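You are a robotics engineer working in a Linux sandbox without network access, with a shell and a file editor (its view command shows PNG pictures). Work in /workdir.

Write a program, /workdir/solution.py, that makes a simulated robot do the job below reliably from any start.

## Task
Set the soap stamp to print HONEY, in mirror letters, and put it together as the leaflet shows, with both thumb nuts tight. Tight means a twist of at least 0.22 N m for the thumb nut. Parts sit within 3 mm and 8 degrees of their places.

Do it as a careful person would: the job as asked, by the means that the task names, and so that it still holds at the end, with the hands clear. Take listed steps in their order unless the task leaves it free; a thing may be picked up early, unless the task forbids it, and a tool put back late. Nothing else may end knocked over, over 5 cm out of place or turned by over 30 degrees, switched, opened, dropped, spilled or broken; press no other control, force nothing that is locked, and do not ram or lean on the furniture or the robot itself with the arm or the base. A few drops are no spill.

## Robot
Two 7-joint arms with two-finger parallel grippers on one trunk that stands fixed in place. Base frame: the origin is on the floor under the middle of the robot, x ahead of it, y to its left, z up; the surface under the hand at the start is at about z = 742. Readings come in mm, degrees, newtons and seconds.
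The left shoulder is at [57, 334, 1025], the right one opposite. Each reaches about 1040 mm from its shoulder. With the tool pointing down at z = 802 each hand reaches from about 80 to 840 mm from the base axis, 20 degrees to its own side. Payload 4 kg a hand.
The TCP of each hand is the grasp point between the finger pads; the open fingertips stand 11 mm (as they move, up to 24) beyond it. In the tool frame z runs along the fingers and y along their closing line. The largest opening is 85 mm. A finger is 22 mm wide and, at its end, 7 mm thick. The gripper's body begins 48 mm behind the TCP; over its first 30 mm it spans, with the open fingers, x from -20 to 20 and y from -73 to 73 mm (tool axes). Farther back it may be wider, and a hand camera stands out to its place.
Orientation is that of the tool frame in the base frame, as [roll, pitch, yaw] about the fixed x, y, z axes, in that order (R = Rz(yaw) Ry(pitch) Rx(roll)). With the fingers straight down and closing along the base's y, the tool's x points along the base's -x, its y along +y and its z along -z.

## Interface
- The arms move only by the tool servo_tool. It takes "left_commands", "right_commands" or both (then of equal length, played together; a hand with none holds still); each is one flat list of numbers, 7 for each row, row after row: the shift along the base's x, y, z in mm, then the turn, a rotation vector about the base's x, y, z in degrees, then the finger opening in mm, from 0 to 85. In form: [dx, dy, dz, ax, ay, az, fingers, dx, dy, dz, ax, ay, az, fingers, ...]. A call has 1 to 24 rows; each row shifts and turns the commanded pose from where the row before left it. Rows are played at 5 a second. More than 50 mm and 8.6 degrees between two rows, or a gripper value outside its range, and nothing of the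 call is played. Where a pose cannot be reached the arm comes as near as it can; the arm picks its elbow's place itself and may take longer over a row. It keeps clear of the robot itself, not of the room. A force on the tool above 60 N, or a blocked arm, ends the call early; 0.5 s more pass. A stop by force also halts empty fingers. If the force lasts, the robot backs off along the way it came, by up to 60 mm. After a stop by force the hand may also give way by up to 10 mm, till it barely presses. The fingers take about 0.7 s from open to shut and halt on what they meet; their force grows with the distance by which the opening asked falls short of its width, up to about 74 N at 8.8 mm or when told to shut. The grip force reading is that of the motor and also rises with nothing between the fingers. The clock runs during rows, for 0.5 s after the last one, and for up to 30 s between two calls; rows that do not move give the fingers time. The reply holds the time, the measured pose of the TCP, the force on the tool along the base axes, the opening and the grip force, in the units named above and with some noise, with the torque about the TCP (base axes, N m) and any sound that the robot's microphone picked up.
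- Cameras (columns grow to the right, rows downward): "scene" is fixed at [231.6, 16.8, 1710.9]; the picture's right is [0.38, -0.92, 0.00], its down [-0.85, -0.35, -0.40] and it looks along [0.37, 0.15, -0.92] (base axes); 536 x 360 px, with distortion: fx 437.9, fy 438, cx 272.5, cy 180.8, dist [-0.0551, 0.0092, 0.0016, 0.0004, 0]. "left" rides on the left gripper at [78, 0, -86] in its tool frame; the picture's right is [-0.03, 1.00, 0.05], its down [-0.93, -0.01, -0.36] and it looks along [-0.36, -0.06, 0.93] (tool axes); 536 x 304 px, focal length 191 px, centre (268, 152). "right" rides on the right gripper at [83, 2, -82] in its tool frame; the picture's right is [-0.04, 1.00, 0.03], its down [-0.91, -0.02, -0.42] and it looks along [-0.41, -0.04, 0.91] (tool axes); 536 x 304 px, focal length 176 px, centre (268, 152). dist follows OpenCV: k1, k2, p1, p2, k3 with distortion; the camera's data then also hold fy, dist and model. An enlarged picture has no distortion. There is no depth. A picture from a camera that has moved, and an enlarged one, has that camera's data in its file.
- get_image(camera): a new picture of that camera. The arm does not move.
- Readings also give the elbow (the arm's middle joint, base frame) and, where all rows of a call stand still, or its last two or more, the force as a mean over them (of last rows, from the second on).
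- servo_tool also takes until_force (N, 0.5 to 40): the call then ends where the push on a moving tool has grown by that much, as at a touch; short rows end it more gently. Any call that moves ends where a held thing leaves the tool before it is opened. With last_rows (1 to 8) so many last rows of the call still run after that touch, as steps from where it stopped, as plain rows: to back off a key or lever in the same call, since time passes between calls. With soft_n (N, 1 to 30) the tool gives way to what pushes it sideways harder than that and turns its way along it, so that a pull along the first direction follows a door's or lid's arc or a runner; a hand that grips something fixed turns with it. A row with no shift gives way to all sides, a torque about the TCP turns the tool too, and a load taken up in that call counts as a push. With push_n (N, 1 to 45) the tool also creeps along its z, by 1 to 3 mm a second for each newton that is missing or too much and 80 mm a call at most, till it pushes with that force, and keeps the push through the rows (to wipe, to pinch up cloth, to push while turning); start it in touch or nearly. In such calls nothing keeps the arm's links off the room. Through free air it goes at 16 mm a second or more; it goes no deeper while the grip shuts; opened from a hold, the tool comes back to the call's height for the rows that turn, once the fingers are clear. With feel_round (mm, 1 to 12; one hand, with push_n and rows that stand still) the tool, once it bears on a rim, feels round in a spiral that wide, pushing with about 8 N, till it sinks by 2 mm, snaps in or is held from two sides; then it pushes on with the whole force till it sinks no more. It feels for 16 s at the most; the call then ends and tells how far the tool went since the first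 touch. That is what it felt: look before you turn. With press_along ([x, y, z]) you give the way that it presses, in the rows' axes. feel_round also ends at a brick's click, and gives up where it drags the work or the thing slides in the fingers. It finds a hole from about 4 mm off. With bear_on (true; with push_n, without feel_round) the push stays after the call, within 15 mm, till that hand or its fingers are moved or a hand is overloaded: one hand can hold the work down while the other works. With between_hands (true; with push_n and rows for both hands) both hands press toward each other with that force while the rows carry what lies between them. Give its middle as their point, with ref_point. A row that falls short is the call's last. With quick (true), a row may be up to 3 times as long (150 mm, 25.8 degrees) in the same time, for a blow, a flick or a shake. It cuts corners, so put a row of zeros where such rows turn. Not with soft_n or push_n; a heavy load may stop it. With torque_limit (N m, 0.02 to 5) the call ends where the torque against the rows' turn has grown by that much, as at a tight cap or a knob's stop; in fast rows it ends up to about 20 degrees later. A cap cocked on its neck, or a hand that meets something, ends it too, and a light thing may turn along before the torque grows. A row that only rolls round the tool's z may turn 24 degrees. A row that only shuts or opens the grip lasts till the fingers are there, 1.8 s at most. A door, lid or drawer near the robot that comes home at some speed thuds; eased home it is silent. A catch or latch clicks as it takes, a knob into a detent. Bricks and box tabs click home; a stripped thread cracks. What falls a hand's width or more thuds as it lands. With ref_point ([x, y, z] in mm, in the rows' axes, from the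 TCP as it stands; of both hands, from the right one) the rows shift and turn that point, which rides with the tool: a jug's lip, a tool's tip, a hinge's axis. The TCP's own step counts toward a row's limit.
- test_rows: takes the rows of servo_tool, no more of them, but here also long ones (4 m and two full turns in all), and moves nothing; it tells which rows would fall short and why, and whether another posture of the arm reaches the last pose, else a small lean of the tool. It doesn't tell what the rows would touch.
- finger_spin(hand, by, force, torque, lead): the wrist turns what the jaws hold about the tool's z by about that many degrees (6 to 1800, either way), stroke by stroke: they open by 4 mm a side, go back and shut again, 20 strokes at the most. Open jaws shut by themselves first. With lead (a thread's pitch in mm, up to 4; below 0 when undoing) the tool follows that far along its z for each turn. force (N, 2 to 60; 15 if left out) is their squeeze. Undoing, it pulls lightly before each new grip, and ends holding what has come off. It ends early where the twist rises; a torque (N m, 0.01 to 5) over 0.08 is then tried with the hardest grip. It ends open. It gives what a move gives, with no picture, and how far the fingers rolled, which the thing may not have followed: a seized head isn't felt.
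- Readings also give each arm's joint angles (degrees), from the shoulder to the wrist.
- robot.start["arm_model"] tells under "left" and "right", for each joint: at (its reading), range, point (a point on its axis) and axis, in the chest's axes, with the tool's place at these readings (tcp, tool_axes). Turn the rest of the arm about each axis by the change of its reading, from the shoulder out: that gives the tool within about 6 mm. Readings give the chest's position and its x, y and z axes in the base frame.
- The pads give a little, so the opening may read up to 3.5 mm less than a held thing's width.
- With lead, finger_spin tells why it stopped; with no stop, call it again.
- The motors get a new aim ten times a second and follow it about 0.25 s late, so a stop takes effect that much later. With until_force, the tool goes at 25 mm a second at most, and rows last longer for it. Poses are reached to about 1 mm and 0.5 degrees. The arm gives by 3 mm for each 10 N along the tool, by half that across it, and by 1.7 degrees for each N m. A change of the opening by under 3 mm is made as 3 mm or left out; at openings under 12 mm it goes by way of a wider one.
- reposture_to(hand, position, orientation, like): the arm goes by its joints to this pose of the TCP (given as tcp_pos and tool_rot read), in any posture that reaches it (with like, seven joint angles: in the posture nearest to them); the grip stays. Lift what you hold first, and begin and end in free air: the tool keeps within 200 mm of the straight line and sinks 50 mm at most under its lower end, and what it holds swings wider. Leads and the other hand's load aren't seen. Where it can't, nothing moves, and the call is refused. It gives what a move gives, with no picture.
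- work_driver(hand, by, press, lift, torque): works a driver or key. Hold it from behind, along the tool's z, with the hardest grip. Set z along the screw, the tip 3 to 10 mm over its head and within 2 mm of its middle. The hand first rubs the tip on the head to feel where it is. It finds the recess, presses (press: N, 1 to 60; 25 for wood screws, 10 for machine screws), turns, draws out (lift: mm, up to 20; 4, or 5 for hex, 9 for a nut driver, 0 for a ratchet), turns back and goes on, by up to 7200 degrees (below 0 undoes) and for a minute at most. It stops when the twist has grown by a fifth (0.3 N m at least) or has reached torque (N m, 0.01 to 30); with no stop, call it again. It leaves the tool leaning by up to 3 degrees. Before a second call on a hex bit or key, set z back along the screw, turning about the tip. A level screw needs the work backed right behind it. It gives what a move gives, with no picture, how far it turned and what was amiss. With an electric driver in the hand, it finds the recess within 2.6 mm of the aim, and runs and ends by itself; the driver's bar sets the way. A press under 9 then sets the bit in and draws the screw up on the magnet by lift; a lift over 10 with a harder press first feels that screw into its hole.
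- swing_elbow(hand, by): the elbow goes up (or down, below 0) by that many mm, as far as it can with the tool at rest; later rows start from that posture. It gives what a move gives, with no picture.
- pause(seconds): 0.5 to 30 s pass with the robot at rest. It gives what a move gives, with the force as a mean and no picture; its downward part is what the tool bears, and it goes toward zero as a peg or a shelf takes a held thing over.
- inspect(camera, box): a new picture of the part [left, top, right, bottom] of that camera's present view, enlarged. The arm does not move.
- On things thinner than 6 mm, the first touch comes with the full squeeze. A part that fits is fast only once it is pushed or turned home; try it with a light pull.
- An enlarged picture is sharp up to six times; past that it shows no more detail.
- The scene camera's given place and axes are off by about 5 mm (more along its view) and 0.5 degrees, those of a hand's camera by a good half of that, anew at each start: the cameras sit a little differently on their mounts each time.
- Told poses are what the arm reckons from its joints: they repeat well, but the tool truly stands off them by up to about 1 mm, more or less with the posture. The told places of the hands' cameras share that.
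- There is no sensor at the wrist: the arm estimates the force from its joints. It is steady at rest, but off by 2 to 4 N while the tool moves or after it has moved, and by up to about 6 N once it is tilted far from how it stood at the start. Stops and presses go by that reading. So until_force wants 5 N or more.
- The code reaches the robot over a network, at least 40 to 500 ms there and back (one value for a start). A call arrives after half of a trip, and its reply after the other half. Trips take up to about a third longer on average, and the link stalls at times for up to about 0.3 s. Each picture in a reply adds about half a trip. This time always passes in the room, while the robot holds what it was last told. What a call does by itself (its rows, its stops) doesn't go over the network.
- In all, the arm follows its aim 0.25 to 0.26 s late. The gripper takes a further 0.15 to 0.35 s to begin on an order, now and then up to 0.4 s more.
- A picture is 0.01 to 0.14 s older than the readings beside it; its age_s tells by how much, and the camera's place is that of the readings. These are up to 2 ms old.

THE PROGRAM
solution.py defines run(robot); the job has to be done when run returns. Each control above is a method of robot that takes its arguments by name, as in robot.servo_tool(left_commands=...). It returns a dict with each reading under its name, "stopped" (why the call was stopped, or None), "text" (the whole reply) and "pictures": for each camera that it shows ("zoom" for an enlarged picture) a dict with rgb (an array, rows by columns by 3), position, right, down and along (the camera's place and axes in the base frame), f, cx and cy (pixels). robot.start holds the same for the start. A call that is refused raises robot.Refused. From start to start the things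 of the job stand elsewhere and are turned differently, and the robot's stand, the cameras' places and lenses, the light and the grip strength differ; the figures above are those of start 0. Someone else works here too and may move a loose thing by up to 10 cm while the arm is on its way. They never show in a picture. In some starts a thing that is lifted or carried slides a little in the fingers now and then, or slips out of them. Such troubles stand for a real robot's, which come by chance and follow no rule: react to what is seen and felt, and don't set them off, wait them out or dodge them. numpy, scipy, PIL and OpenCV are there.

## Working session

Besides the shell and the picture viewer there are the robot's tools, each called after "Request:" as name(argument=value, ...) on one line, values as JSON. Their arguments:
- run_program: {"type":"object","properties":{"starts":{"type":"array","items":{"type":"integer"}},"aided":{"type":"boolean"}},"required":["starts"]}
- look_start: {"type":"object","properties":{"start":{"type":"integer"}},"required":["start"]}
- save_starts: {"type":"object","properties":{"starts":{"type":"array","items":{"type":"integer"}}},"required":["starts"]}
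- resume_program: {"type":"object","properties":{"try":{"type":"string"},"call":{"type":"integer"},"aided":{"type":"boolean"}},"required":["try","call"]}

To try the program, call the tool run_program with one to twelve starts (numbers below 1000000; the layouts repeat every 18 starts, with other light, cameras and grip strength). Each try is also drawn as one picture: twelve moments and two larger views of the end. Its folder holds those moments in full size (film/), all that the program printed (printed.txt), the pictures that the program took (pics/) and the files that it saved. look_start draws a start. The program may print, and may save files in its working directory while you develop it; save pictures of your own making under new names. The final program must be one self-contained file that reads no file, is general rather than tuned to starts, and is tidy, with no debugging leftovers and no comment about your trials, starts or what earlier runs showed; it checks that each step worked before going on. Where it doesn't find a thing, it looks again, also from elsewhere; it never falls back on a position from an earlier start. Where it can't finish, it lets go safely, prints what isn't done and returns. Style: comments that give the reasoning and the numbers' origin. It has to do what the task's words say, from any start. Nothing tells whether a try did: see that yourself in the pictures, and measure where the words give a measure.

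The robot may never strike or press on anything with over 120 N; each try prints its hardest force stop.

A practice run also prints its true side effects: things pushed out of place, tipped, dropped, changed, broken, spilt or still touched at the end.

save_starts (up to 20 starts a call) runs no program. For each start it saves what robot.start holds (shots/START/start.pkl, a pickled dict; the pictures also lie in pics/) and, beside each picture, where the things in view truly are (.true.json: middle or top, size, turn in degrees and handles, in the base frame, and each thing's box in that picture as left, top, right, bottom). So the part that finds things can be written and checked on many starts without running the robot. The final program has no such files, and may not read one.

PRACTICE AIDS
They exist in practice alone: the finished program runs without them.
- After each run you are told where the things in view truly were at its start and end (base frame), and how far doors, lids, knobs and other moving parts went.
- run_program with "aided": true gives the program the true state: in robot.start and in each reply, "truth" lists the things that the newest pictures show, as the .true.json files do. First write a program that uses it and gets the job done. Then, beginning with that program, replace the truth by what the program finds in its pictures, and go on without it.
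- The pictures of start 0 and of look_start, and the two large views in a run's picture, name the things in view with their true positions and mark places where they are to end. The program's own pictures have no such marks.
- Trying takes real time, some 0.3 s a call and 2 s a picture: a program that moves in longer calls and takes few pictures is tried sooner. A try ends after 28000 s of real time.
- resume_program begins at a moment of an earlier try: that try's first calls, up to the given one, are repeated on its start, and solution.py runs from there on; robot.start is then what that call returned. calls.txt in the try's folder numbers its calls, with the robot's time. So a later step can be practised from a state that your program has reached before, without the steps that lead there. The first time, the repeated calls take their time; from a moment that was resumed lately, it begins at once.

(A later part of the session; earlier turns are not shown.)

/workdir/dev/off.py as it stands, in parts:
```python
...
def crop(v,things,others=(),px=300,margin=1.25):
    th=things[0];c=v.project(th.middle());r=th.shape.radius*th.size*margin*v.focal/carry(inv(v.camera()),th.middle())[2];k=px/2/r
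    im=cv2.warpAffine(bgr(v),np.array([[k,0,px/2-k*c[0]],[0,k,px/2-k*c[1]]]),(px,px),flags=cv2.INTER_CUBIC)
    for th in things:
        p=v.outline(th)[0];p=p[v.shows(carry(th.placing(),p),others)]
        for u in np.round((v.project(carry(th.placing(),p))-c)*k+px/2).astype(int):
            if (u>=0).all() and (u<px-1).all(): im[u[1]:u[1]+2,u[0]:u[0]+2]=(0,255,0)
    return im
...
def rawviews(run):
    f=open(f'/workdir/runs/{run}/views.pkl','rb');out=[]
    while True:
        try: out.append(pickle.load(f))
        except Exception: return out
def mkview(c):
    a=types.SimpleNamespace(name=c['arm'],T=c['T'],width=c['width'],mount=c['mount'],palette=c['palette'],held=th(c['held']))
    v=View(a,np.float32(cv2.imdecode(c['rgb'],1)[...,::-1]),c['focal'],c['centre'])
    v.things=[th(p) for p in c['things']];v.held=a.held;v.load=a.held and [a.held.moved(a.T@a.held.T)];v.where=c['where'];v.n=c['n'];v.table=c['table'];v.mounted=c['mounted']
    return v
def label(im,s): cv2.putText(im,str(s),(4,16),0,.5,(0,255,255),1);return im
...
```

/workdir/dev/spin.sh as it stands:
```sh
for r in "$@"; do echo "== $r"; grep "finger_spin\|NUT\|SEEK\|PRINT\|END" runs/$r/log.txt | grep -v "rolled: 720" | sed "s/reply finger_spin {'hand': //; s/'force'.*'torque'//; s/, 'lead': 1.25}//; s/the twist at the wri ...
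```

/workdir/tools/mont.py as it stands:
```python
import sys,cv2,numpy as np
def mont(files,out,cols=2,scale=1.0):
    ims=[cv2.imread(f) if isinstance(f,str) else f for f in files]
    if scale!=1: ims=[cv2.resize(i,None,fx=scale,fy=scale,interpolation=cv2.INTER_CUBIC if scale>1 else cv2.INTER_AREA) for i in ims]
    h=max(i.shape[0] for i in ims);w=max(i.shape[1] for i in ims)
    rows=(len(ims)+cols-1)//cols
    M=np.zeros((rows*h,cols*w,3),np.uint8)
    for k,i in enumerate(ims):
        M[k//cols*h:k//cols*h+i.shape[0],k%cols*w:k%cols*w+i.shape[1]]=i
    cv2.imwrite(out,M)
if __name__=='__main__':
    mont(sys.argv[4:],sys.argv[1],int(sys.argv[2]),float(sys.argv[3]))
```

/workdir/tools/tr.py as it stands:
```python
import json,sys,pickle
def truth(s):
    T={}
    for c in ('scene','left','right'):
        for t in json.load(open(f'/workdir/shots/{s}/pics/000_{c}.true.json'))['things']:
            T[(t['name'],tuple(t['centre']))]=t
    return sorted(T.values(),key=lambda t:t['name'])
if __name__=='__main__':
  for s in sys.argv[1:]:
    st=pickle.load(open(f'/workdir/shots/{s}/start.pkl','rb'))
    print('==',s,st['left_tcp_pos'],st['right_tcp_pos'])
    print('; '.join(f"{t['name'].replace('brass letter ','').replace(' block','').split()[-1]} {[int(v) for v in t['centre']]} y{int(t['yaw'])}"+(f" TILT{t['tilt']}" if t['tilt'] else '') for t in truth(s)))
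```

```bash
cd /workdir && for r in 017 018 019; do echo == $r; cut -c1-220 runs/${r}_start25/log.txt; done; cat dev/xa.py dev/xb.py | grep -v "^import\|def tr\|truth\|n=min\|b=\[\|print(tag"
```

```text
== 017
start z 829.8 yaw 160.8 w 45.1 Fz 1.3 Tz -0.03 | nut (806.0, -19.0) base 12.0 
spin z 830.0 yaw -70.1 w 45.6 Fz 0.8 Tz -0.03 | nut (806.0, -130.0) base 12.0 the twist at the wrist rose to the torque asked for
back z 830.1 yaw -30.3 w 42.4 Fz -0.7 Tz -0.23 | nut (806.0, -130.0) base 12.0 
free z 830.0 yaw -32.1 w 42.4 Fz 0.2 Tz -0.07 | nut (806.0, -130.0) base 12.0 
free z 829.9 yaw -34.1 w 42.4 Fz 0.2 Tz -0.24 | nut (806.0, -130.0) base 12.0 
free z 829.9 yaw -35.9 w 42.4 Fz -0.2 Tz -0.18 | nut (806.0, -130.0) base 12.0 
free z 829.9 yaw -37.9 w 42.4 Fz 0.7 Tz -0.1 | nut (806.0, -130.0) base 12.0 
free z 829.9 yaw -40.1 w 42.4 Fz 0.8 Tz 0.01 | nut (806.0, -130.0) base 12.0 
grip z 830.2 yaw -40.1 w 31.3 Fz 0.6 Tz -0.02 | nut (806.0, -130.0) base 12.0 
turn z 830.1 yaw -42.0 w 31.3 Fz -0.2 Tz -0.21 | nut (806.0, -132.0) base 12.0 
turn z 830.1 yaw -44.1 w 31.3 Fz -0.1 Tz -0.13 | nut (806.0, -134.0) base 12.0 
turn z 830.1 yaw -45.9 w 31.3 Fz 0.6 Tz -0.1 | nut (806.0, -136.0) base 12.0 
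turn z 830.1 yaw -48.1 w 31.3 Fz -0.2 Tz 0.41 | nut (806.0, -138.0) base 12.0 
turn z 830.1 yaw -50.0 w 31.3 Fz -0.5 Tz 0.17 | nut (806.0, -140.0) base 12.0 
turn z 830.1 yaw -52.1 w 31.3 Fz 0.5 Tz 0.47 | nut (806.0, -142.0) base 12.0 
turn z 830.0 yaw -54.0 w 31.3 Fz 0.8 Tz -0.29 | nut (806.0, -144.0) base 11.0 
turn z 830.0 yaw -55.9 w 31.3 Fz 0.4 Tz 0.61 | nut (806.0, -146.0) base 11.0 
turn z 829.9 yaw -57.8 w 31.3 Fz 2.6 Tz -0.29 | nut (806.0, -147.0) base 11.0 
turn z 829.8 yaw -59.8 w 31.3 Fz 1.5 Tz 0.24 | nut (806.0, -149.0) base 11.0 
turn z 829.8 yaw -61.6 w 31.3 Fz 1.8 Tz -0.19 | nut (806.0, -151.0) base 11.0 
turn z 829.7 yaw -63.6 w 31.3 Fz 0.3 Tz 0.46 | nut (806.0, -152.0) base 10.0 
turn z 829.6 yaw -65.7 w 31.3 Fz 0.9 Tz 0.2 | nut (806.0, -154.0) base 9.0 
turn z 829.5 yaw -67.6 w 31.3 Fz 1.3 Tz 0.54 | nut (806.0, -156.0) base 9.0 
turn z 829.6 yaw -69.6 w 31.3 Fz 1.7 Tz 0.18 | nut (806.0, -157.0) base 8.0 
turn z 829.5 yaw -71.7 w 31.3 Fz -0.3 Tz 0.34 | nut (806.0, -159.0) base 6.0 
turn z 829.5 yaw -73.7 w 31.3 Fz -0.9 Tz 0.03 | nut (806.0, -160.0) base 5.0 
turn z 829.6 yaw -75.6 w 31.3 Fz 0.5 Tz -0.19 | nut (806.0, -162.0) base 4.0 
press z 829.4 yaw -76.1 w 31.3 Fz 9.8 Tz -0.15 | nut (806.0, -162.0) base 4.0 
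turn z 829.2 yaw -77.6 w 30.8 Fz 23.5 Tz 0.52 | nut (806.0, -163.0) base 3.0 
turn z 828.9 yaw -79.4 w 30.8 Fz 25.5 Tz 0.24 | nut (806.0, -163.0) base 3.0 
turn z 828.7 yaw -81.5 w 30.8 Fz 24.8 Tz 0.28 | nut (806.0, -163.0) base 3.0 
turn z 828.5 yaw -83.4 w 30.8 Fz 25.4 Tz 0.47 | nut (806.0, -164.0) base 3.0 
turn z 828.4 yaw -85.5 w 30.5 Fz 23.2 Tz 0.56 | nut (806.0, -164.0) base 3.0 
turn z 828.2 yaw -87.5 w 30.5 Fz 24.1 Tz 0.51 | nut (806.0, -165.0) base 3.0 
turn z 828.0 yaw -89.3 w 30.5 Fz 24.3 Tz 0.43 | nut (806.0, -166.0) base 2.0 
turn z 827.8 yaw -91.3 w 30.5 Fz 24.5 Tz 0.85 | nut (806.0, -168.0) base 1.0 
open z 827.8 yaw -91.4 w 42.1 Fz 0.4 Tz 0.07 | nut (806.0, -168.0) base 1.0 
== 018
spin z 830.3 yaw -66.8 w 45.6 Fz -0.4 Tz -0.08 | nut (806.0, -127.0) base 12.0 the twist at the wrist rose to the torque asked for
free mean -0.26 sd 0.01 z 830.3 yaw -36.6 w 42.4 Fz 1.2 Tz -0.25 | nut (806.0, -127.0) base 12.0 
grip mean -0.21 sd 0.06 z 830.4 yaw -36.6 w 31.3 Fz 3.0 Tz -0.13 | nut (806.0, -127.0) base 12.0 
press z 830.4 yaw -36.6 w 31.3 Fz 25.4 Tz -0.27 | nut (806.0, -127.0) base 12.0 
press mean -0.18 sd 0.09 z 830.3 yaw -36.6 w 31.3 Fz 26.1 Tz -0.15 | nut (806.0, -127.0) base 12.0 
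turn mean 0.10 sd 0.04 z 830.2 yaw -40.7 w 31.3 Fz 23.7 Tz 0.1 | nut (806.0, -131.0) base 11.0 
turn mean -0.09 sd 0.14 z 830.0 yaw -44.7 w 31.3 Fz 26.1 Tz -0.12 | nut (806.0, -135.0) base 11.0 
turn mean 0.03 sd 0.22 z 829.4 yaw -48.6 w 31.3 Fz 24.0 Tz 0.02 | nut (806.0, -139.0) base 11.0 
turn mean 0.10 sd 0.24 z 828.6 yaw -52.6 w 31.3 Fz 25.0 Tz -0.22 | nut (806.0, -143.0) base 11.0 
turn mean 0.04 sd 0.25 z 827.8 yaw -56.6 w 31.3 Fz 22.3 Tz 0.39 | nut (806.0, -146.0) base 11.0 
turn mean 0.02 sd 0.23 z 826.4 yaw -60.8 w 31.3 Fz 25.6 Tz -0.29 | nut (806.0, -149.0) base 11.0 
turn mean 0.05 sd 0.26 z 824.8 yaw -64.9 w 31.3 Fz 24.3 Tz -0.11 | nut (806.0, -152.0) base 11.0 
turn mean -0.04 sd 0.23 z 822.9 yaw -69.0 w 30.8 Fz 22.7 Tz -0.08 | nut (806.0, -154.0) base 10.0 
turn mean -0.06 sd 0.19 z 821.1 yaw -73.2 w 30.5 Fz 22.5 Tz 0.01 | nut (806.0, -153.0) base 10.0 
t: 1492.8
left_tcp_pos: [661.8, 120.5, 822.5]
left_tool_rot: [-179.5, 0.2, -71.9]
left_wrist_force: [-6.7, 0.6, 24.8]
left_still pressing with: 25
left_torque: [-0.28, -0.15, 0.42]
left_gripper_width: 30.8
left_grasp_force: 95.5
left_joint angles: [14.5, 56.8, -11.6, 57.6, 11.1, 66.2, 46.6]
left_elbow: [401.7, 248.1, 1256.2]
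right_tcp_pos: [459.3, -500.1, 1014.7]
right_tool_rot: [-179.8, -0.2, -59.8]
right_wrist_force: [-0.6, 1.5, 0.7]
right_torque: [-0.28, 0.02, 0.07]
right_gripper_width: 75.6
right_grasp_force: 0.2
right_joint angles: [-44.8, 21.7, -30.7, 88.8, 11.4, 72.3, -47.4]
right_elbow: [164.0, -441.8, 1416.9]
left joints allow a turn about the tool's z of: [150.0, -250.0]
chest position: [-0.7, -0.2, 1024.9]
chest axes: [[1.0, 0.0, 0.0007], [0.0, 1.0, 0.0001], [-0.0007, -0.0001, 1.0]]
open z 815.4 yaw -73.0 w 42.9 Fz 18.3 Tz -0.06 | nut (806.0, -153.0) base 10.0 
free mean -0.04 sd 0.01 z 815.3 yaw -72.9 w 42.9 Fz 18.1 Tz -0.04 | nut (806.0, -153.0) base 10.0 
== 019
spin z 830.3 yaw -66.8 w 45.6 Fz -0.4 Tz -0.08 | nut (806.0, -127.0) base 12.0 the twist at the wrist rose to the torque asked for
nip 0.40 rolled -16.4 z 830.5 yaw -53.2 w 31.3 Fz 2.8 Tz -0.22 | nut (806.0, -143.0) base 11.0 stopped in row 14 (left hand): the torque grew by the amount asked; the commanded pose is 
  open z 830.4 yaw -53.0 w 42.4 Fz 1.2 Tz -0.17 | nut (806.0, -143.0) base 11.0 
nip 0.40 rolled -1.2 z 829.5 yaw -24.3 w 31.3 Fz 0.1 Tz -0.08 | nut (806.0, -144.0) base 11.0 stopped in row 7 (left hand): the torque grew by the amount asked; the commanded pose is n
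  open z 829.5 yaw -24.0 w 42.4 Fz -0.1 Tz -0.11 | nut (806.0, -144.0) base 11.0 
nip 3.00 rolled 59.8 z 829.2 yaw -24.2 w 31.3 Fz 20.4 Tz -0.17 | nut (806.0, -84.0) base 11.0 
  open z 829.2 yaw -24.0 w 42.4 Fz -0.3 Tz -0.12 | nut (806.0, -84.0) base 11.0 
spin z 820.8 yaw -64.0 w 45.1 Fz 0.4 Tz 0.14 | nut (806.0, -124.0) base 11.0 the twist at the wrist rose to the torque asked for
nip 0.15 rolled -4.6 z 821.3 yaw -68.6 w 31.3 Fz 2.5 Tz 0.04 | nut (806.0, -129.0) base 11.0 stopped in row 8 (left hand): the torque grew by the amount asked; the commanded pose is n
  open z 821.2 yaw -68.5 w 42.1 Fz -0.1 Tz 0.04 | nut (806.0, -129.0) base 11.0 
nip 0.22 rolled -9.1 z 829.4 yaw -77.6 w 31.3 Fz 0.6 Tz -0.03 | nut (806.0, -138.0) base 11.0 stopped in row 11 (left hand): the torque grew by the amount asked; the commanded pose is 
  open z 829.4 yaw -77.4 w 42.4 Fz 0.2 Tz 0.0 | nut (806.0, -138.0) base 11.0 
nip 0.30 rolled -2.4 z 829.3 yaw -79.7 w 31.3 Fz 0.7 Tz 0.0 | nut (806.0, -140.0) base 11.0 stopped in row 7 (left hand): the torque grew by the amount asked; the commanded pose is n
  open z 829.2 yaw -79.6 w 42.4 Fz 0.7 Tz 0.02 | nut (806.0, -140.0) base 11.0 
nip 0.40 rolled -9.7 z 828.9 yaw -89.2 w 31.3 Fz 0.3 Tz -0.27 | nut (806.0, -149.0) base 10.0 stopped in row 11 (left hand): the torque grew by the amount asked; the commanded pose is 
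  open z 828.9 yaw -89.1 w 42.4 Fz 0.9 Tz -0.28 | nut (806.0, -149.0) base 10.0 
nip 0.50 rolled -1.9 z 829.6 yaw -91.0 w 31.3 Fz 0.4 Tz 0.13 | nut (806.0, -150.0) base 10.0 stopped in row 7 (left hand): the torque grew by the amount asked; the commanded pose is n
  open z 829.6 yaw -90.8 w 42.4 Fz 0.2 Tz 0.0 | nut (806.0, -150.0) base 10.0 
def run(robot):
    st=robot.start
    h=min(('left','right'),key=lambda h:st[h+'_tcp_pos'][2]);P=np.array(st[h+'_tcp_pos']);F=open('log.txt','w')
    def play(rows,**k): return robot.servo_tool(**{h+'_commands':[float(v) for r in rows for v in r]},**k)
    def turn(d,n,o,dz=0): return [[0,0,dz/n,0,0,d/n,o]]*n
    tr('start',st)
    tr('spin',robot.finger_spin(hand=h,by=720,force=20,torque=.08,lead=1.25))
    tr('back',play(turn(40,4,42)+turn(0,3,42)))
    for i in range(5): tr('free',play(turn(-2,1,42)+turn(0,3,42)))
    tr('grip',play(turn(0,4,0)))
    for i in range(18): tr('turn',play(turn(-2,1,0)+turn(0,3,0)))
    tr('press',play(turn(0,6,0,-8)+turn(0,3,0)))
    for i in range(8): tr('turn',play(turn(-2,1,0)+turn(0,3,0),push_n=25))
    tr('open',play(turn(0,4,42)))
def run(robot):
    st=robot.start
    h=min(('left','right'),key=lambda h:st[h+'_tcp_pos'][2]);P=np.array(st[h+'_tcp_pos']);F=open('log.txt','w')
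    def play(rows,**k): return robot.servo_tool(**{h+'_commands':[float(v) for r in rows for v in r]},**k)
    def turn(d,n,o,dz=0): return [[0,0,dz/n,0,0,d/n,o]]*n
    def mean(tag,n=14):
        R=[robot.pause(seconds=.5) for i in range(n)];q=[r[h+'_torque'][2] for r in R]
        tr('%s mean %.2f sd %.2f'%(tag,np.mean(q),np.std(q)),R[-1])
    tr('spin',robot.finger_spin(hand=h,by=720,force=20,torque=.08,lead=1.25))
    play(turn(40,4,42));play(turn(-10,3,42));mean('free')
    play(turn(0,4,0));mean('grip')
    r=play(turn(0,10,0),push_n=25,bear_on=True);tr('press',r);mean('press')
    for i in range(9):
        r=play(turn(-4,3,0),push_n=25,bear_on=True);mean('turn')
    print(r['text'],file=F)
    tr('open',play(turn(0,4,42)));mean('free')
```

```bash
cd /workdir && bash dev/spin.sh 016_start23 016_start24 016_start26 016_start28 016_start30 016_start32 016_start51 | cut -c1-200; cat dev/off.py
```

```text
== 016_start23
[713 1014 v100]   'left', 'by': 720, : 0.32 TORQ | : 292.0 | strokes: 4
[714 1028 v100]   'left', 'by': 15, : 0.45 TORQ | : 1.0 | strokes: 2
[718 1032 v101] NUT 2.0
[779 1313 v108]   'right', 'by': 720, : 0.32 TORQ | : 306.0 | strokes: 4
[780 1326 v108]   'right', 'by': 15, : 0.45 TORQ | : 1.0 | strokes: 2
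[784 1330 v109] PRINT Looking again: the thumb nut is not tight.
[922 1399 v121]   SEEK d [-1.8 -1.4 -1.3]
[926 1435 v122] PRINT Looking again: the thumb nut is not where it should be.
[1063 1502 v134]   SEEK d [ 0.1 -0.   0. ]
[1063 1502 v134] PRINT Looking again: no hand can take the thumb nut to its place.
[1199 1595 v146]   SEEK d [-0.3 -0.  -0.1]
[1199 1595 v146] PRINT Looking again: no hand can take the thumb nut to its place.
[1335 1690 v158]   SEEK d [0.1 0.  0. ]
[1339 1729 v159] PRINT Looking again: the thumb nut is not where it should be.
[1476 1800 v171]   SEEK d [0.2 0.1 0. ]
[1480 1839 v172] PRINT Looking again: the thumb nut is not where it should be.
[1618 1911 v184]   SEEK d [-0.1 -0.  -0. ]
[1622 1951 v185] PRINT Looking again: the thumb nut is not where it should be.
[1623 1958 v185] PRINT Not done: thumb nut.
[1623 1958 v185] END real 2249 cpu 329 mem 465
== 016_start24
[687 962 v94]   'left', 'by': 720, : 0.32 TORQ | : 683.0 | strokes: 6
[688 975 v94]   'left', 'by': 15, : 0.45 TORQ | : 0.0 | strokes: 2
[692 980 v95] NUT 2.0
[715 1016 v99] PRINT Looking again: the stamp base is not where it was.
[735 1044 v102] PRINT Looking again: the thumb nut is not where it should be.
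[872 1123 v114]   SEEK d [-1.   0.7 -1.2]
[924 1317 v121]   'left', 'by': 720, : 0.32  | : 710.0 | strokes: 5
[928 1388 v121]   'left', 'by': 720, : 0.32 TORQ | : 681.0 | strokes: 6
[929 1402 v121]   'left', 'by': 15, : 0.45 TORQ | : 1.0 | strokes: 2
[933 1406 v122] NUT -1.5
[935 1416 v122] PRINT The stamp is set to HONEY and both nuts are tight.
[935 1416 v122] END real 1662 cpu 105 mem 548
== 016_start26
[799 1391 v115]   'left', 'by': 720, : 0.32 TORQ | : 399.0 | strokes: 5
[800 1405 v115]   'left', 'by': 15, : 0.45 TORQ | : 0.0 | strokes: 2
[804 1410 v116] NUT -0.0
[846 1487 v124] PRINT Looking again: the thumb nut is not where it should be.
[984 1614 v136]   SEEK d [ 0.4 -0.2  2. ]
[1000 1661 v139] PRINT Looking again: the thumb nut has slipped out of the fingers.
[1138 1788 v151]   SEEK d [ 0.2  0.2 -0.2]
[1196 2118 v158]   'left', 'by': 720, : 0.32 TORQ | : 404.0 | strokes: 5
[1197 2132 v158]   'left', 'by': 15, : 0.45 TORQ | : 0.0 | strokes: 2
[1201 2137 v159] NUT -0.0
[1203 2143 v159] PRINT The stamp is set to HONEY and both nuts are tight.
[1203 2143 v159] END real 2445 cpu 127 mem 519
== 016_start28
[479 610 v68]   SEEK d [0.  1.2 0.9]
[697 878 v98] PRINT Looking again: the fingers did not close squarely on the bar guide.
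[835 976 v110]   SEEK d [0.6 0.4 0.1]
[967 1377 v130]   'left', 'by': 720, : 0.32 TORQ | : 97.0 | strokes: 3
[968 1391 v130]   'left', 'by': 15, : 0.45 TORQ | : 0.0 | strokes: 2
[972 1395 v131] NUT -0.0
[1039 1672 v138]   'right', 'by': 720, : 0.32 TORQ | : 91.0 | strokes: 3
[1040 1685 v138]   'right', 'by': 15, : 0.45 TORQ | : 1.0 | strokes: 2
[1044 1690 v139] NUT -0.5
[1045 1695 v139] PRINT The stamp is set to HONEY and both nuts are tight.
[1045 1695 v139] END real 1888 cpu 136 mem 491
== 016_start30
[798 1256 v116]   'left', 'by': 720, : 0.32 TORQ | : 424.0 | strokes: 5
[799 1261 v116]   'left', 'by': 15, : 0.45  | : 15.0 | strokes: 1
[803 1265 v117] NUT -1.5
[848 1319 v123] PRINT Looking again: the thumb nut is not where it should be.
[985 1405 v135]   SEEK d [-2.1  0.3 -2.1]
[1110 1856 v154]   'left', 'by': 720, : 0.32 TORQ | : 436.0 | strokes: 5
[1111 1871 v154]   'left', 'by': 15, : 0.45 TORQ | : 0.0 | strokes: 2
[1115 1875 v155] NUT 1.0
[1116 1881 v155] PRINT The stamp is set to HONEY and both nuts are tight.
[1116 1881 v155] END real 2193 cpu 247 mem 476
== 016_start32
[302 340 v41] PRINT Looking again: the letter block O has slipped out of the fingers.
[440 420 v53]   SEEK d [ 0.4 -0.4 -0.1]
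[493 539 v63] PRINT Looking again: the fingers met something on their way to the letter block.
[631 624 v75]   SEEK d [-0.  -0.2 -0. ]
[1091 1410 v143]   'right', 'by': 720, : 0.32 TORQ | : 656.0 | strokes: 6
[1092 1423 v143]   'right', 'by': 15, : 0.45  | : 14.0 | strokes: 1
[1096 1427 v144] NUT -1.5
[1117 1458 v148] PRINT Looking again: the thumb nut has slipped out of the fingers.
[1255 1540 v160]   SEEK d [ 0.3 -0.1 -0.1]
[1372 1929 v179]   'left', 'by': 720, : 0.32 TORQ | : 709.0 | strokes: 7
[1373 1943 v179]   'left', 'by': 15, : 0.45 TORQ | : 1.0 | strokes: 2
[1377 1947 v180] NUT 1.0
[1378 1952 v180] PRINT The stamp is set to HONEY and both nuts are tight.
[1378 1952 v180] END real 2118 cpu 155 mem 555
== 016_start51
[735 1091 v108]   'left', 'by': 720, : 0.32 TORQ | : 522.0 | strokes: 5
[736 1097 v108]   'left', 'by': 15, : 0.45  | : 15.0 | strokes: 1
[740 1101 v109] NUT -1.0
[748 1120 v111] PRINT Looking again: the thumb nut is not where it should be.
[886 1209 v123]   SEEK d [-0.7  0.   0.1]
[932 1463 v130]   'right', 'by': 720, : 0.32 TORQ | : 543.0 | strokes: 6
[933 1469 v130]   'right', 'by': 15, : 0.45  | : 15.0 | strokes: 1
[937 1473 v131] NUT -0.0
[938 1478 v131] PRINT The stamp is set to HONEY and both nuts are tight.
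[938 1478 v131] END real 1571 cpu 103 mem 424
import sys,glob,pickle,time,types
sys.path.insert(0,'/workdir/tools')
from mont import mont
from tr import truth
for f in sorted(glob.glob('/workdir/src/*.py')): exec(compile(open(f).read(),f,'exec'))
np.set_printoptions(precision=2,suppress=True,linewidth=170)
def load(d):
    s=int(d.split('start')[1]);st=pickle.load(open(f'/workdir/shots/{s}/start.pkl','rb'));A={};V=[]
    for h in ('left','right'):
        p=st['pictures'][h];T=pose(st[h+'_tcp_pos']);T[:3,:3]=Rotation.from_euler('xyz',st[h+'_tool_rot'],degrees=True).as_matrix()
        A[h]=types.SimpleNamespace(name=h,mount=inv(T)@frame(p['position'],p['right'],p['along']))
    for c in pickle.load(open(d+'/log.pkl','rb')):
        a=A[c['hand']];a.T=pose(c['p']);a.T[:3,:3]=c['R'];a.width=c['w']
        rgb=cv2.imdecode(c['rgb'],1)[...,::-1]
        tiles=[np.hsplit(r,rgb.shape[1]//536) for r in np.vsplit(rgb,rgb.shape[0]//304)]
        v=View(a,join_tiles(tiles),c['f'],(c['cx'],c['cy']));v.tag=c['tag'];V.append(v)
    return s,A,V
SH={'block':BLOCK,'spacer':SPACER,'guide':GUIDE,'nut':NUT,'clamp':CLAMP,'base':BASE}
def true_things(tr):
    out=[];s=[t for t in tr if 'base' in t['name']][0]['size'][0]/200
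    for t in tr:
        k=t['name'].split()[-1];sh=SH.get(k) or (TYPE_BOARD if 'type' in t['name'] else FITTINGS_BOARD)
        th=Thing(sh,pose(t['centre'],Z*t['yaw'])@pose(-sh.middle*s),s);th.name=t['name'];th.tilt=t['tilt']
        if k=='block': th.letter=t['name'].split()[2].upper()
        out.append(th)
    return out
def bgr(v): return np.clip(np.exp(v.image/GRADES)-20,0,255).astype(np.uint8)[...,::-1].copy()
def crop(v,things,others=(),px=300,margin=1.25):
    th=things[0];c=v.project(th.middle());r=th.shape.radius*th.size*margin*v.focal/carry(inv(v.camera()),th.middle())[2];k=px/2/r
    im=cv2.warpAffine(bgr(v),np.array([[k,0,px/2-k*c[0]],[0,k,px/2-k*c[1]]]),(px,px),flags=cv2.INTER_CUBIC)
    for th in things:
        p=v.outline(th)[0];p=p[v.shows(carry(th.placing(),p),others)]
        for u in np.round((v.project(carry(th.placing(),p))-c)*k+px/2).astype(int):
            if (u>=0).all() and (u<px-1).all(): im[u[1]:u[1]+2,u[0]:u[0]+2]=(0,255,0)
    return im
RUNS=sorted(glob.glob('/workdir/runs/00[78]_*'),key=lambda d:int(d.split('start')[1]))
def loadgt(d):
    s,A,V=load(d);M,R=pickle.load(open('/workdir/dev/gt.pkl','rb'))[s];TT=[]
    for h in A: A[h].mount=M[h]
    for n,T,sz in R:
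        k=n.split()[-1];t=Thing(SH.get(k) or (TYPE_BOARD if 'type' in n else FITTINGS_BOARD),T,sz);t.name=n;TT.append(t)
        if k=='block': t.letter=n.split()[2].upper()
    return s,A,V,TT

def th(p):
    if not p: return None
    t=Thing(globals()[p[0]],p[1],p[2]);t.letter,t.score=p[3:];return t
def rawviews(run):
    f=open(f'/workdir/runs/{run}/views.pkl','rb');out=[]
    while True:
        try: out.append(pickle.load(f))
        except Exception: return out
def mkview(c):
    a=types.SimpleNamespace(name=c['arm'],T=c['T'],width=c['width'],mount=c['mount'],palette=c['palette'],held=th(c['held']))
    v=View(a,np.float32(cv2.imdecode(c['rgb'],1)[...,::-1]),c['focal'],c['centre'])
    v.things=[th(p) for p in c['things']];v.held=a.held;v.load=a.held and [a.held.moved(a.T@a.held.T)];v.where=c['where'];v.n=c['n'];v.table=c['table'];v.mounted=c['mounted']
    return v
def label(im,s): cv2.putText(im,str(s),(4,16),0,.5,(0,255,255),1);return im
SN={v:k for k,v in list(globals().items()) if isinstance(v,Shape)}
def ds(t): return '%s %s y%.1f t%.1f s%.2f'%(t.letter or SN[t.shape].lower(),t.middle().round(1),heading(t.T[:,0]),angle(t.T[:3,2],Z),t.score)
```

```bash
cd /workdir && for r in 24 26 30 51; do echo "== $r"; grep -n "" runs/016_start$r/log.txt | grep -B9 -A22 "PRINT Looking again: the thumb nut is not where" | grep -v "finger_spin" | cut -c1-170 | grep -v "leaflet\|_board\|  [KL] \[" | head -30; done
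```

```text
== 24
129:[697 994 v96]   LOW examine nut [0.34]
130:[700 997 v97]   SEEN nut [ 542.  -127.5  759.6] y19.3 t0.0 s0.39 d [0.1 0.9 1.8]
131:[707 1008 v98]   HOLD w28.4/28.2 off [-1.   0.   0.6] r0.4
132:[715 1016 v99]   SLIDE [-0. -0.] r0.0
133:[715 1016 v99]   STAMP 3.17 [-2.  2.  0.]
134:[715 1016 v99] PRINT Looking again: the stamp base is not where it was.
135:[719 1022 v100]   SLIDE [-0. -0.] r0.0
136:[727 1035 v100]   LOWER 6 short -0.1 [0.3 0.3] F [ 0.  -0.1  4.8]
137:[735 1044 v102]   LOW examine nut [0.23]
138:[735 1044 v102] PRINT Looking again: the thumb nut is not where it should be.
139:[872 1123 v114]   BASE d [ 0.1 -0.1 -0. ]
140:[872 1123 v114]   SEEK d [-1.   0.7 -1.2]
141:[872 1123 v114] STOCK table 743.5 size 0.973 wall 640
142:    base [624.1  67.1 772.7] y-52.4 t0.0 s0.21
146:    nut [450.6  -0.3 750.2] y8.9 t0.0 s0.70
149:[872 1123 v114] PLAN left nut [450.6  -0.3 750.2] y98.9 t0.0 s0.70 -> nut [668.1  10.  808.7] y127.6 t0.0 s0.00 w28.2 tilt 0/0 tip [0.  0.  7.8] final
150:[879 1151 v116]   SEEN nut [450.5  -0.5 750.2] y97.8 t0.0 s0.76 d [-0.1 -0.2 -1.2]
151:[886 1162 v117]   HOLD w28.1/28.2 off [-0.7 -0.   0. ] r0.4
152:[893 1170 v118]   SLIDE [-0. -0.] r0.0
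153:[897 1174 v119]   SLIDE [-0. -0.] r0.0
154:[897 1174 v119]   BASE d [ 0.  -0.2 -0.1]
155:[900 1178 v119]   LOWER 12 short -0.7 [0.  0.2] F [-1.6  1.9  2.3]
156:[909 1188 v121]   SEEN nut [668.7   9.6 808.7] y126.7 t0.0 s0.85 d [ 0.7 -0.5 -0.6]
157:[909 1188 v121]   SITS True [ 0.7 -0.2  0. ]
158:[909 1188 v121]   SITS True [ 0.7 -0.2  0. ]
== 26
158:[804 1410 v116] NUT -0.0
159:[804 1410 v116] PLAN right nut [ 573.5 -265.8  754.9] y5.0 t0.0 s0.54 -> nut [450.    0.  747.8] y90.0 t0.0 s0.54 w27.3 tilt 0/0 tip [0.  0.  7.5] 
160:[812 1424 v118]   SEEN nut [ 572.3 -266.1  754.9] y5.6 t0.0 s0.61 d [-1.2 -0.3  0.6]
161:[819 1437 v119]   HOLD w27.3/27.3 off [-0.3  0.1 -0.6] r0.6
162:[825 1446 v120]   SLIDE [-0. -0.] r0.0
163:[830 1458 v120]   LOWER 6 short -1.3 [ 0.  -0.1] F [ 0.4 -1.7  1.2]
164:[838 1469 v122]   SEEN nut [450.2   0.6 747.8] y90.4 t0.0 s0.72 d [0.2 0.6 0.3]
165:[838 1469 v122] PLAN left nut [450.2   0.6 747.8] y120.4 t0.0 s0.72 -> nut [677.1 110.5 803.3] y148.7 t0.0 s0.00 w27.3 tilt 0/0 tip [0.  0.  7.5] final
166:[846 1487 v124]   LOW examine nut [0.]
167:[846 1487 v124] PRINT Looking again: the thumb nut is not where it should be.
168:[984 1614 v136]   BASE d [ 0.4 -0.2 -0. ]
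169:[984 1614 v136]   SEEK d [ 0.4 -0.2  2. ]
170:[984 1614 v136] STOCK table 740.3 size 0.941 wall 678
171:    base [618.  146.5 768.5] y-29.3 t0.0 s0.00
177:    nut [501.4 -32.1 747.2] y-0.9 t0.0 s0.72
178:[984 1614 v136] PLAN left nut [501.4 -32.1 747.2] y119.1 t0.0 s0.72 -> nut [678.7 112.4 803.3] y150.7 t0.0 s0.00 w27.3 tilt 0/0 tip [0.  0.  7.5] final
179:[991 1644 v138]   SEEN nut [501.2 -32.1 747.2] y119.5 t0.0 s0.68 d [-0.3  0.   0.4]
180:[998 1657 v139]   HOLD w27.3/27.3 off [ 0.2 -0.   0.7] r0.5
181:[1000 1661 v139]   reply servo_tool {} stopped in row 6 (left hand): the held thing left the tool | 
182:[1000 1661 v139] PRINT Looking again: the thumb nut has slipped out of the fingers.
183:[1138 1788 v151]   BASE d [ 0.  -0.1 -0. ]
184:[1138 1788 v151]   SEEK d [ 0.2  0.2 -0.2]
185:[1138 1788 v151] STOCK table 740.3 size 0.941 wall 678
186:    base [618.2 146.7 768.5] y-29.5 t0.0 s0.27
== 30
165:[803 1265 v117] NUT -1.5
166:[803 1265 v117] PLAN right nut [ 621.2 -218.   755.7] y18.8 t0.0 s0.67 -> nut [659.6  55.  810.6] y23.4 t0.0 s0.00 w30.3 tilt 0/0 tip [0.  0.  8.4] final
167:[811 1280 v119]   SEEN nut [ 620.9 -217.   755.7] y21.8 t0.0 s0.67 d [-0.3  1.   2.9]
168:[818 1292 v120]   HOLD w30.4/30.3 off [-0.3  0.  -0.1] r0.3
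169:[828 1300 v121]   SLIDE [-0. -0.] r0.0
170:[828 1300 v121]   STAMP 3.46 [-2.  1.  0.]
171:[839 1305 v122]   BASE d [0.2 0.2 0.2]
172:[842 1311 v122]   LOWER 12 short 0.5 [0.4 0.3] F [-0.2  0.3  5.4]
173:[848 1319 v123]   LOW examine nut [0.07]
174:[848 1319 v123] PRINT Looking again: the thumb nut is not where it should be.
175:[985 1405 v135]   BASE d [-0.1  0.3 -0.1]
176:[985 1405 v135]   SEEK d [-2.1  0.3 -2.1]
177:[985 1405 v135]   LEANING [896.   426.   756.58] nut [886.5 427.6 753.3] y-21.4 t105.4 s0.13
178:[985 1405 v135]   LEANING [684.    60.   756.58] nut [674.5  52.5 774. ] y-7.0 t53.4 s0.09
179:[985 1405 v135]   LEANING [680.    40.   756.58] nut [667.6  48.2 766.3] y-38.1 t124.1 s0.07
180:[985 1405 v135]   LEANING [882.   422.   776.58] nut [886.7 415.1 766. ] y167.8 t56.0 s0.10
181:[985 1405 v135]   LEANING [682.    60.   776.58] nut [672.2  52.3 792.8] y-51.9 t54.1 s0.19
182:[985 1405 v135]   LEANING [678.    40.   776.58] nut [668.6  49.2 788.6] y-136.5 t55.2 s0.15
183:[985 1405 v135]   LEANING [680.    54.   796.58] nut [671.9  53.1 809.2] y-151.5 t129.1 s0.40
184:[985 1405 v135]   LEANING [866.   416.   796.58] nut [855.9 416.1 790.1] y-136.0 t73.2 s0.11
185:[985 1405 v135]   LEANING [844.    40.   796.58] nut [845.6  46.6 784.1] y-167.8 t64.3 s0.19
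186:[985 1405 v135]   LEANING [844.   138.   796.58] nut [841.1 137.5 796.9] y-125.3 t109.0 s0.17
187:[985 1405 v135] STOCK table 740.6 size 1.046 wall 670
188:    base [666.6 132.4 771.9] y-98.5 t0.0 s0.00
194:    nut [671.9  53.1 809.2] y-151.5 t129.1 s0.40
195:[985 1405 v135] PLAN left nut [671.9  53.1 809.2] y-151.5 t129.1 s0.40 -> nut [450.    0.  755.7] y30.0 t90.0 s0.40 w30.3 tilt 40/0 tip [-2.5 -0.7 11. ] 
196:[991 1447 v137]   SEEN nut [674.   53.  809.2] y-150.5 t129.1 s0.45 d [2.1 0.  1. ]
== 51
142:[721 910 v108]   SITS True [ 0.3 -0.1  0. ]
143:[721 910 v108]   SITS True [ 0.3 -0.1  0. ]
148:[740 1101 v109] NUT -1.0
149:[740 1101 v109] PLAN right nut [ 494.6 -204.2  763.6] y5.6 t0.0 s0.56 -> nut [603.   42.5 813.7] y29.2 t0.0 s0.00 w28.2 tilt 0/0 tip [0.  0.  7.8] final
150:[748 1120 v111]   LOW examine nut [0.]
151:[748 1120 v111] PRINT Looking again: the thumb nut is not where it should be.
152:[886 1209 v123]   BASE d [0.3 0.  0.1]
153:[886 1209 v123]   SEEK d [-0.7  0.   0.1]
154:[886 1209 v123] STOCK table 748.6 size 0.971 wall 674
155:    base [540.5  79.3 777.8] y-30.6 t0.0 s0.00
161:    nut [ 568.6 -208.7  763.1] y3.7 t0.0 s0.62
162:[886 1209 v123] PLAN right nut [ 568.6 -208.7  763.1] y3.7 t0.0 s0.62 -> nut [602.3  42.7 813.7] y29.4 t0.0 s0.00 w28.2 tilt 0/0 tip [0.  0.  7.8] final
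163:[893 1237 v125]   SEEN nut [ 568.4 -209.1  763.1] y7.8 t0.0 s0.68 d [-0.2 -0.4  4.1]
164:[900 1249 v126]   HOLD w28.1/28.2 off [ 0.4  0.  -0.4] r0.1
165:[908 1256 v127]   SLIDE [-0.1 -0. ] r0.0
166:[912 1261 v128]   SLIDE [-0. -0.] r0.0
167:[912 1261 v128]   BASE d [ 0.3 -0.2  0. ]
168:[915 1266 v128]   LOWER 12 short -1.3 [-0.2  0.1] F [-0.9 -1.9  4.4]
169:[923 1274 v130]   SEEN nut [602.8  42.9 813.7] y29.3 t0.0 s0.71 d [ 0.4  0.3 -0.4]
170:[923 1274 v130]   SITS True [0.2 0.4 0. ]
171:[923 1274 v130]   SITS True [0.2 0.4 0. ]
```

```bash
cd /workdir && cat > /tmp/a.py <<'E'
exec(open('/workdir/dev/off.py').read())
ims=[]
R=rawviews('016_start24')
for k in (96,97,98,100,101,102):
    v=mkview(R[k]);n=v.load or [t for t in v.things if t.shape is NUT][-1:]
    ims.append(label(crop(v,n,px=300,margin=2),'24 v%d'%k))
R=rawviews('016_start30')
for k in (119,120,121,122,123,137):
    v=mkview(R[k]);n=v.load or [t for t in v.things if t.shape is NUT][-1:]
    ims.append(label(crop(v,n,px=300,margin=2),'30 v%d'%k))
cv2.imwrite('/workdir/pics/n1.png',np.vstack([np.hstack(ims[i:i+4]) for i in (0,4,8)]))
E
python /tmp/a.py; sed -n 196,230p runs/016_start30/log.txt | cut -c1-200
```

```text
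[991 1447 v137]   SEEN nut [674.   53.  809.2] y-150.5 t129.1 s0.45 d [2.1 0.  1. ]
[998 1458 v138]   HOLD w30.4/30.3 off [ 1.1  0.2 -0. ] r-0.2
[1008 1478 v139]   LOWER 6 short -1.7 [ 0.9 -0. ] F [-1.4 -0.7  0.9]
[1016 1488 v141]   RIVAL nut [453.    0.5 755.7] y27.2 t89.9 s0.42 -> nut [454.7  -3.4 755.7] y-150.7 t90.0 s0.60
[1016 1488 v141]   SEEN nut [454.7  -3.4 755.7] y-150.7 t90.0 s0.60 d [ 12.1 -17.9 179.4]
[1016 1488 v141] PLAN right nut [454.7  -3.4 755.7] y-150.7 t90.0 s0.60 -> nut [450.    0.  748.9] y-60.0 t0.0 s0.60 w30.3 tilt 45/45 tip [-1.8 -0.5  9.1] 
[1024 1503 v143]   SEEN nut [453.9  -3.4 755.7] y-149.0 t90.0 s0.65 d [-0.7  0.1  1.7]
[1031 1515 v144]   HOLD w30.8/30.3 off [0.2 0.  1. ] r0.1
[1036 1527 v145]   SLIDE [-0.4  0.4] r-0.0
[1044 1540 v145]   reply servo_tool {'until_force': 6} stopped in row 4 (right hand): force | 
[1044 1540 v145]   LOWER 6 short 0.3 [0.8 0.6] F [ 0.4 -1.3  3.1]
[1052 1549 v147]   SEEN nut [449.7  -0.5 748.9] y-55.3 t0.0 s0.61 d [-1.  -0.9  4.5]
[1052 1549 v147] PLAN left nut [449.7  -0.5 748.9] y-55.3 t0.0 s0.61 -> nut [655.2  55.9 810.6] y-38.5 t0.0 s0.00 w30.3 tilt 0/0 tip [0.  0.  8.4] final
[1060 1569 v149]   SEEN nut [449.9  -0.8 748.9] y-55.3 t0.0 s0.72 d [ 0.2 -0.3 -0.1]
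[1067 1580 v150]   HOLD w30.4/30.3 off [-0.3  0.1 -0.2] r0.7
[1075 1588 v151]   SLIDE [ 0.  -0.2] r-0.3
[1081 1592 v152]   SLIDE [-0. -0.] r0.0
[1081 1592 v152]   BASE d [ 0.1 -0.1  0.1]
[1087 1600 v152]   LOWER 12 short 2.1 [-0.1 -0.2] F [-5.4  1.6  7.8]
[1096 1610 v154]   SEEN nut [654.4  56.1 810.6] y-38.6 t0.0 s0.75 d [-0.9  0.6 -0.1]
[1096 1610 v154]   SITS True [-1.   0.3  0. ]
[1096 1610 v154]   SITS True [-1.   0.3  0. ]
[1102 1682 v154]   reply finger_spin {'hand': 'left', 'by': 720, 'force': 20, 'torque': 0.32, 'lead': 1.25}  | fingers rolled: 720.0 | strokes: 6
[1103 1744 v154]   reply finger_spin {'hand': 'left', 'by': 720, 'force': 20, 'torque': 0.32, 'lead': 1.25}  | fingers rolled: 720.0 | strokes: 6
[1105 1808 v154]   reply finger_spin {'hand': 'left', 'by': 720, 'force': 20, 'torque': 0.32, 'lead': 1.25}  | fingers rolled: 720.0 | strokes: 6
[1110 1856 v154]   reply finger_spin {'hand': 'left', 'by': 720, 'force': 20, 'torque': 0.32, 'lead': 1.25} the twist at the wrist rose to the torque asked for | fingers rolled: 436.0 | strokes: 5
[1111 1871 v154]   reply finger_spin {'hand': 'left', 'by': 15, 'force': 60, 'torque': 0.45, 'lead': 1.25} the twist at the wrist rose to the torque asked for | fingers rolled: 0.0 | strokes: 2
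[1115 1875 v155] NUT 1.0
[1116 1881 v155] PRINT The stamp is set to HONEY and both nuts are tight.
[1116 1881 v155] END real 2193 cpu 247 mem 476
```

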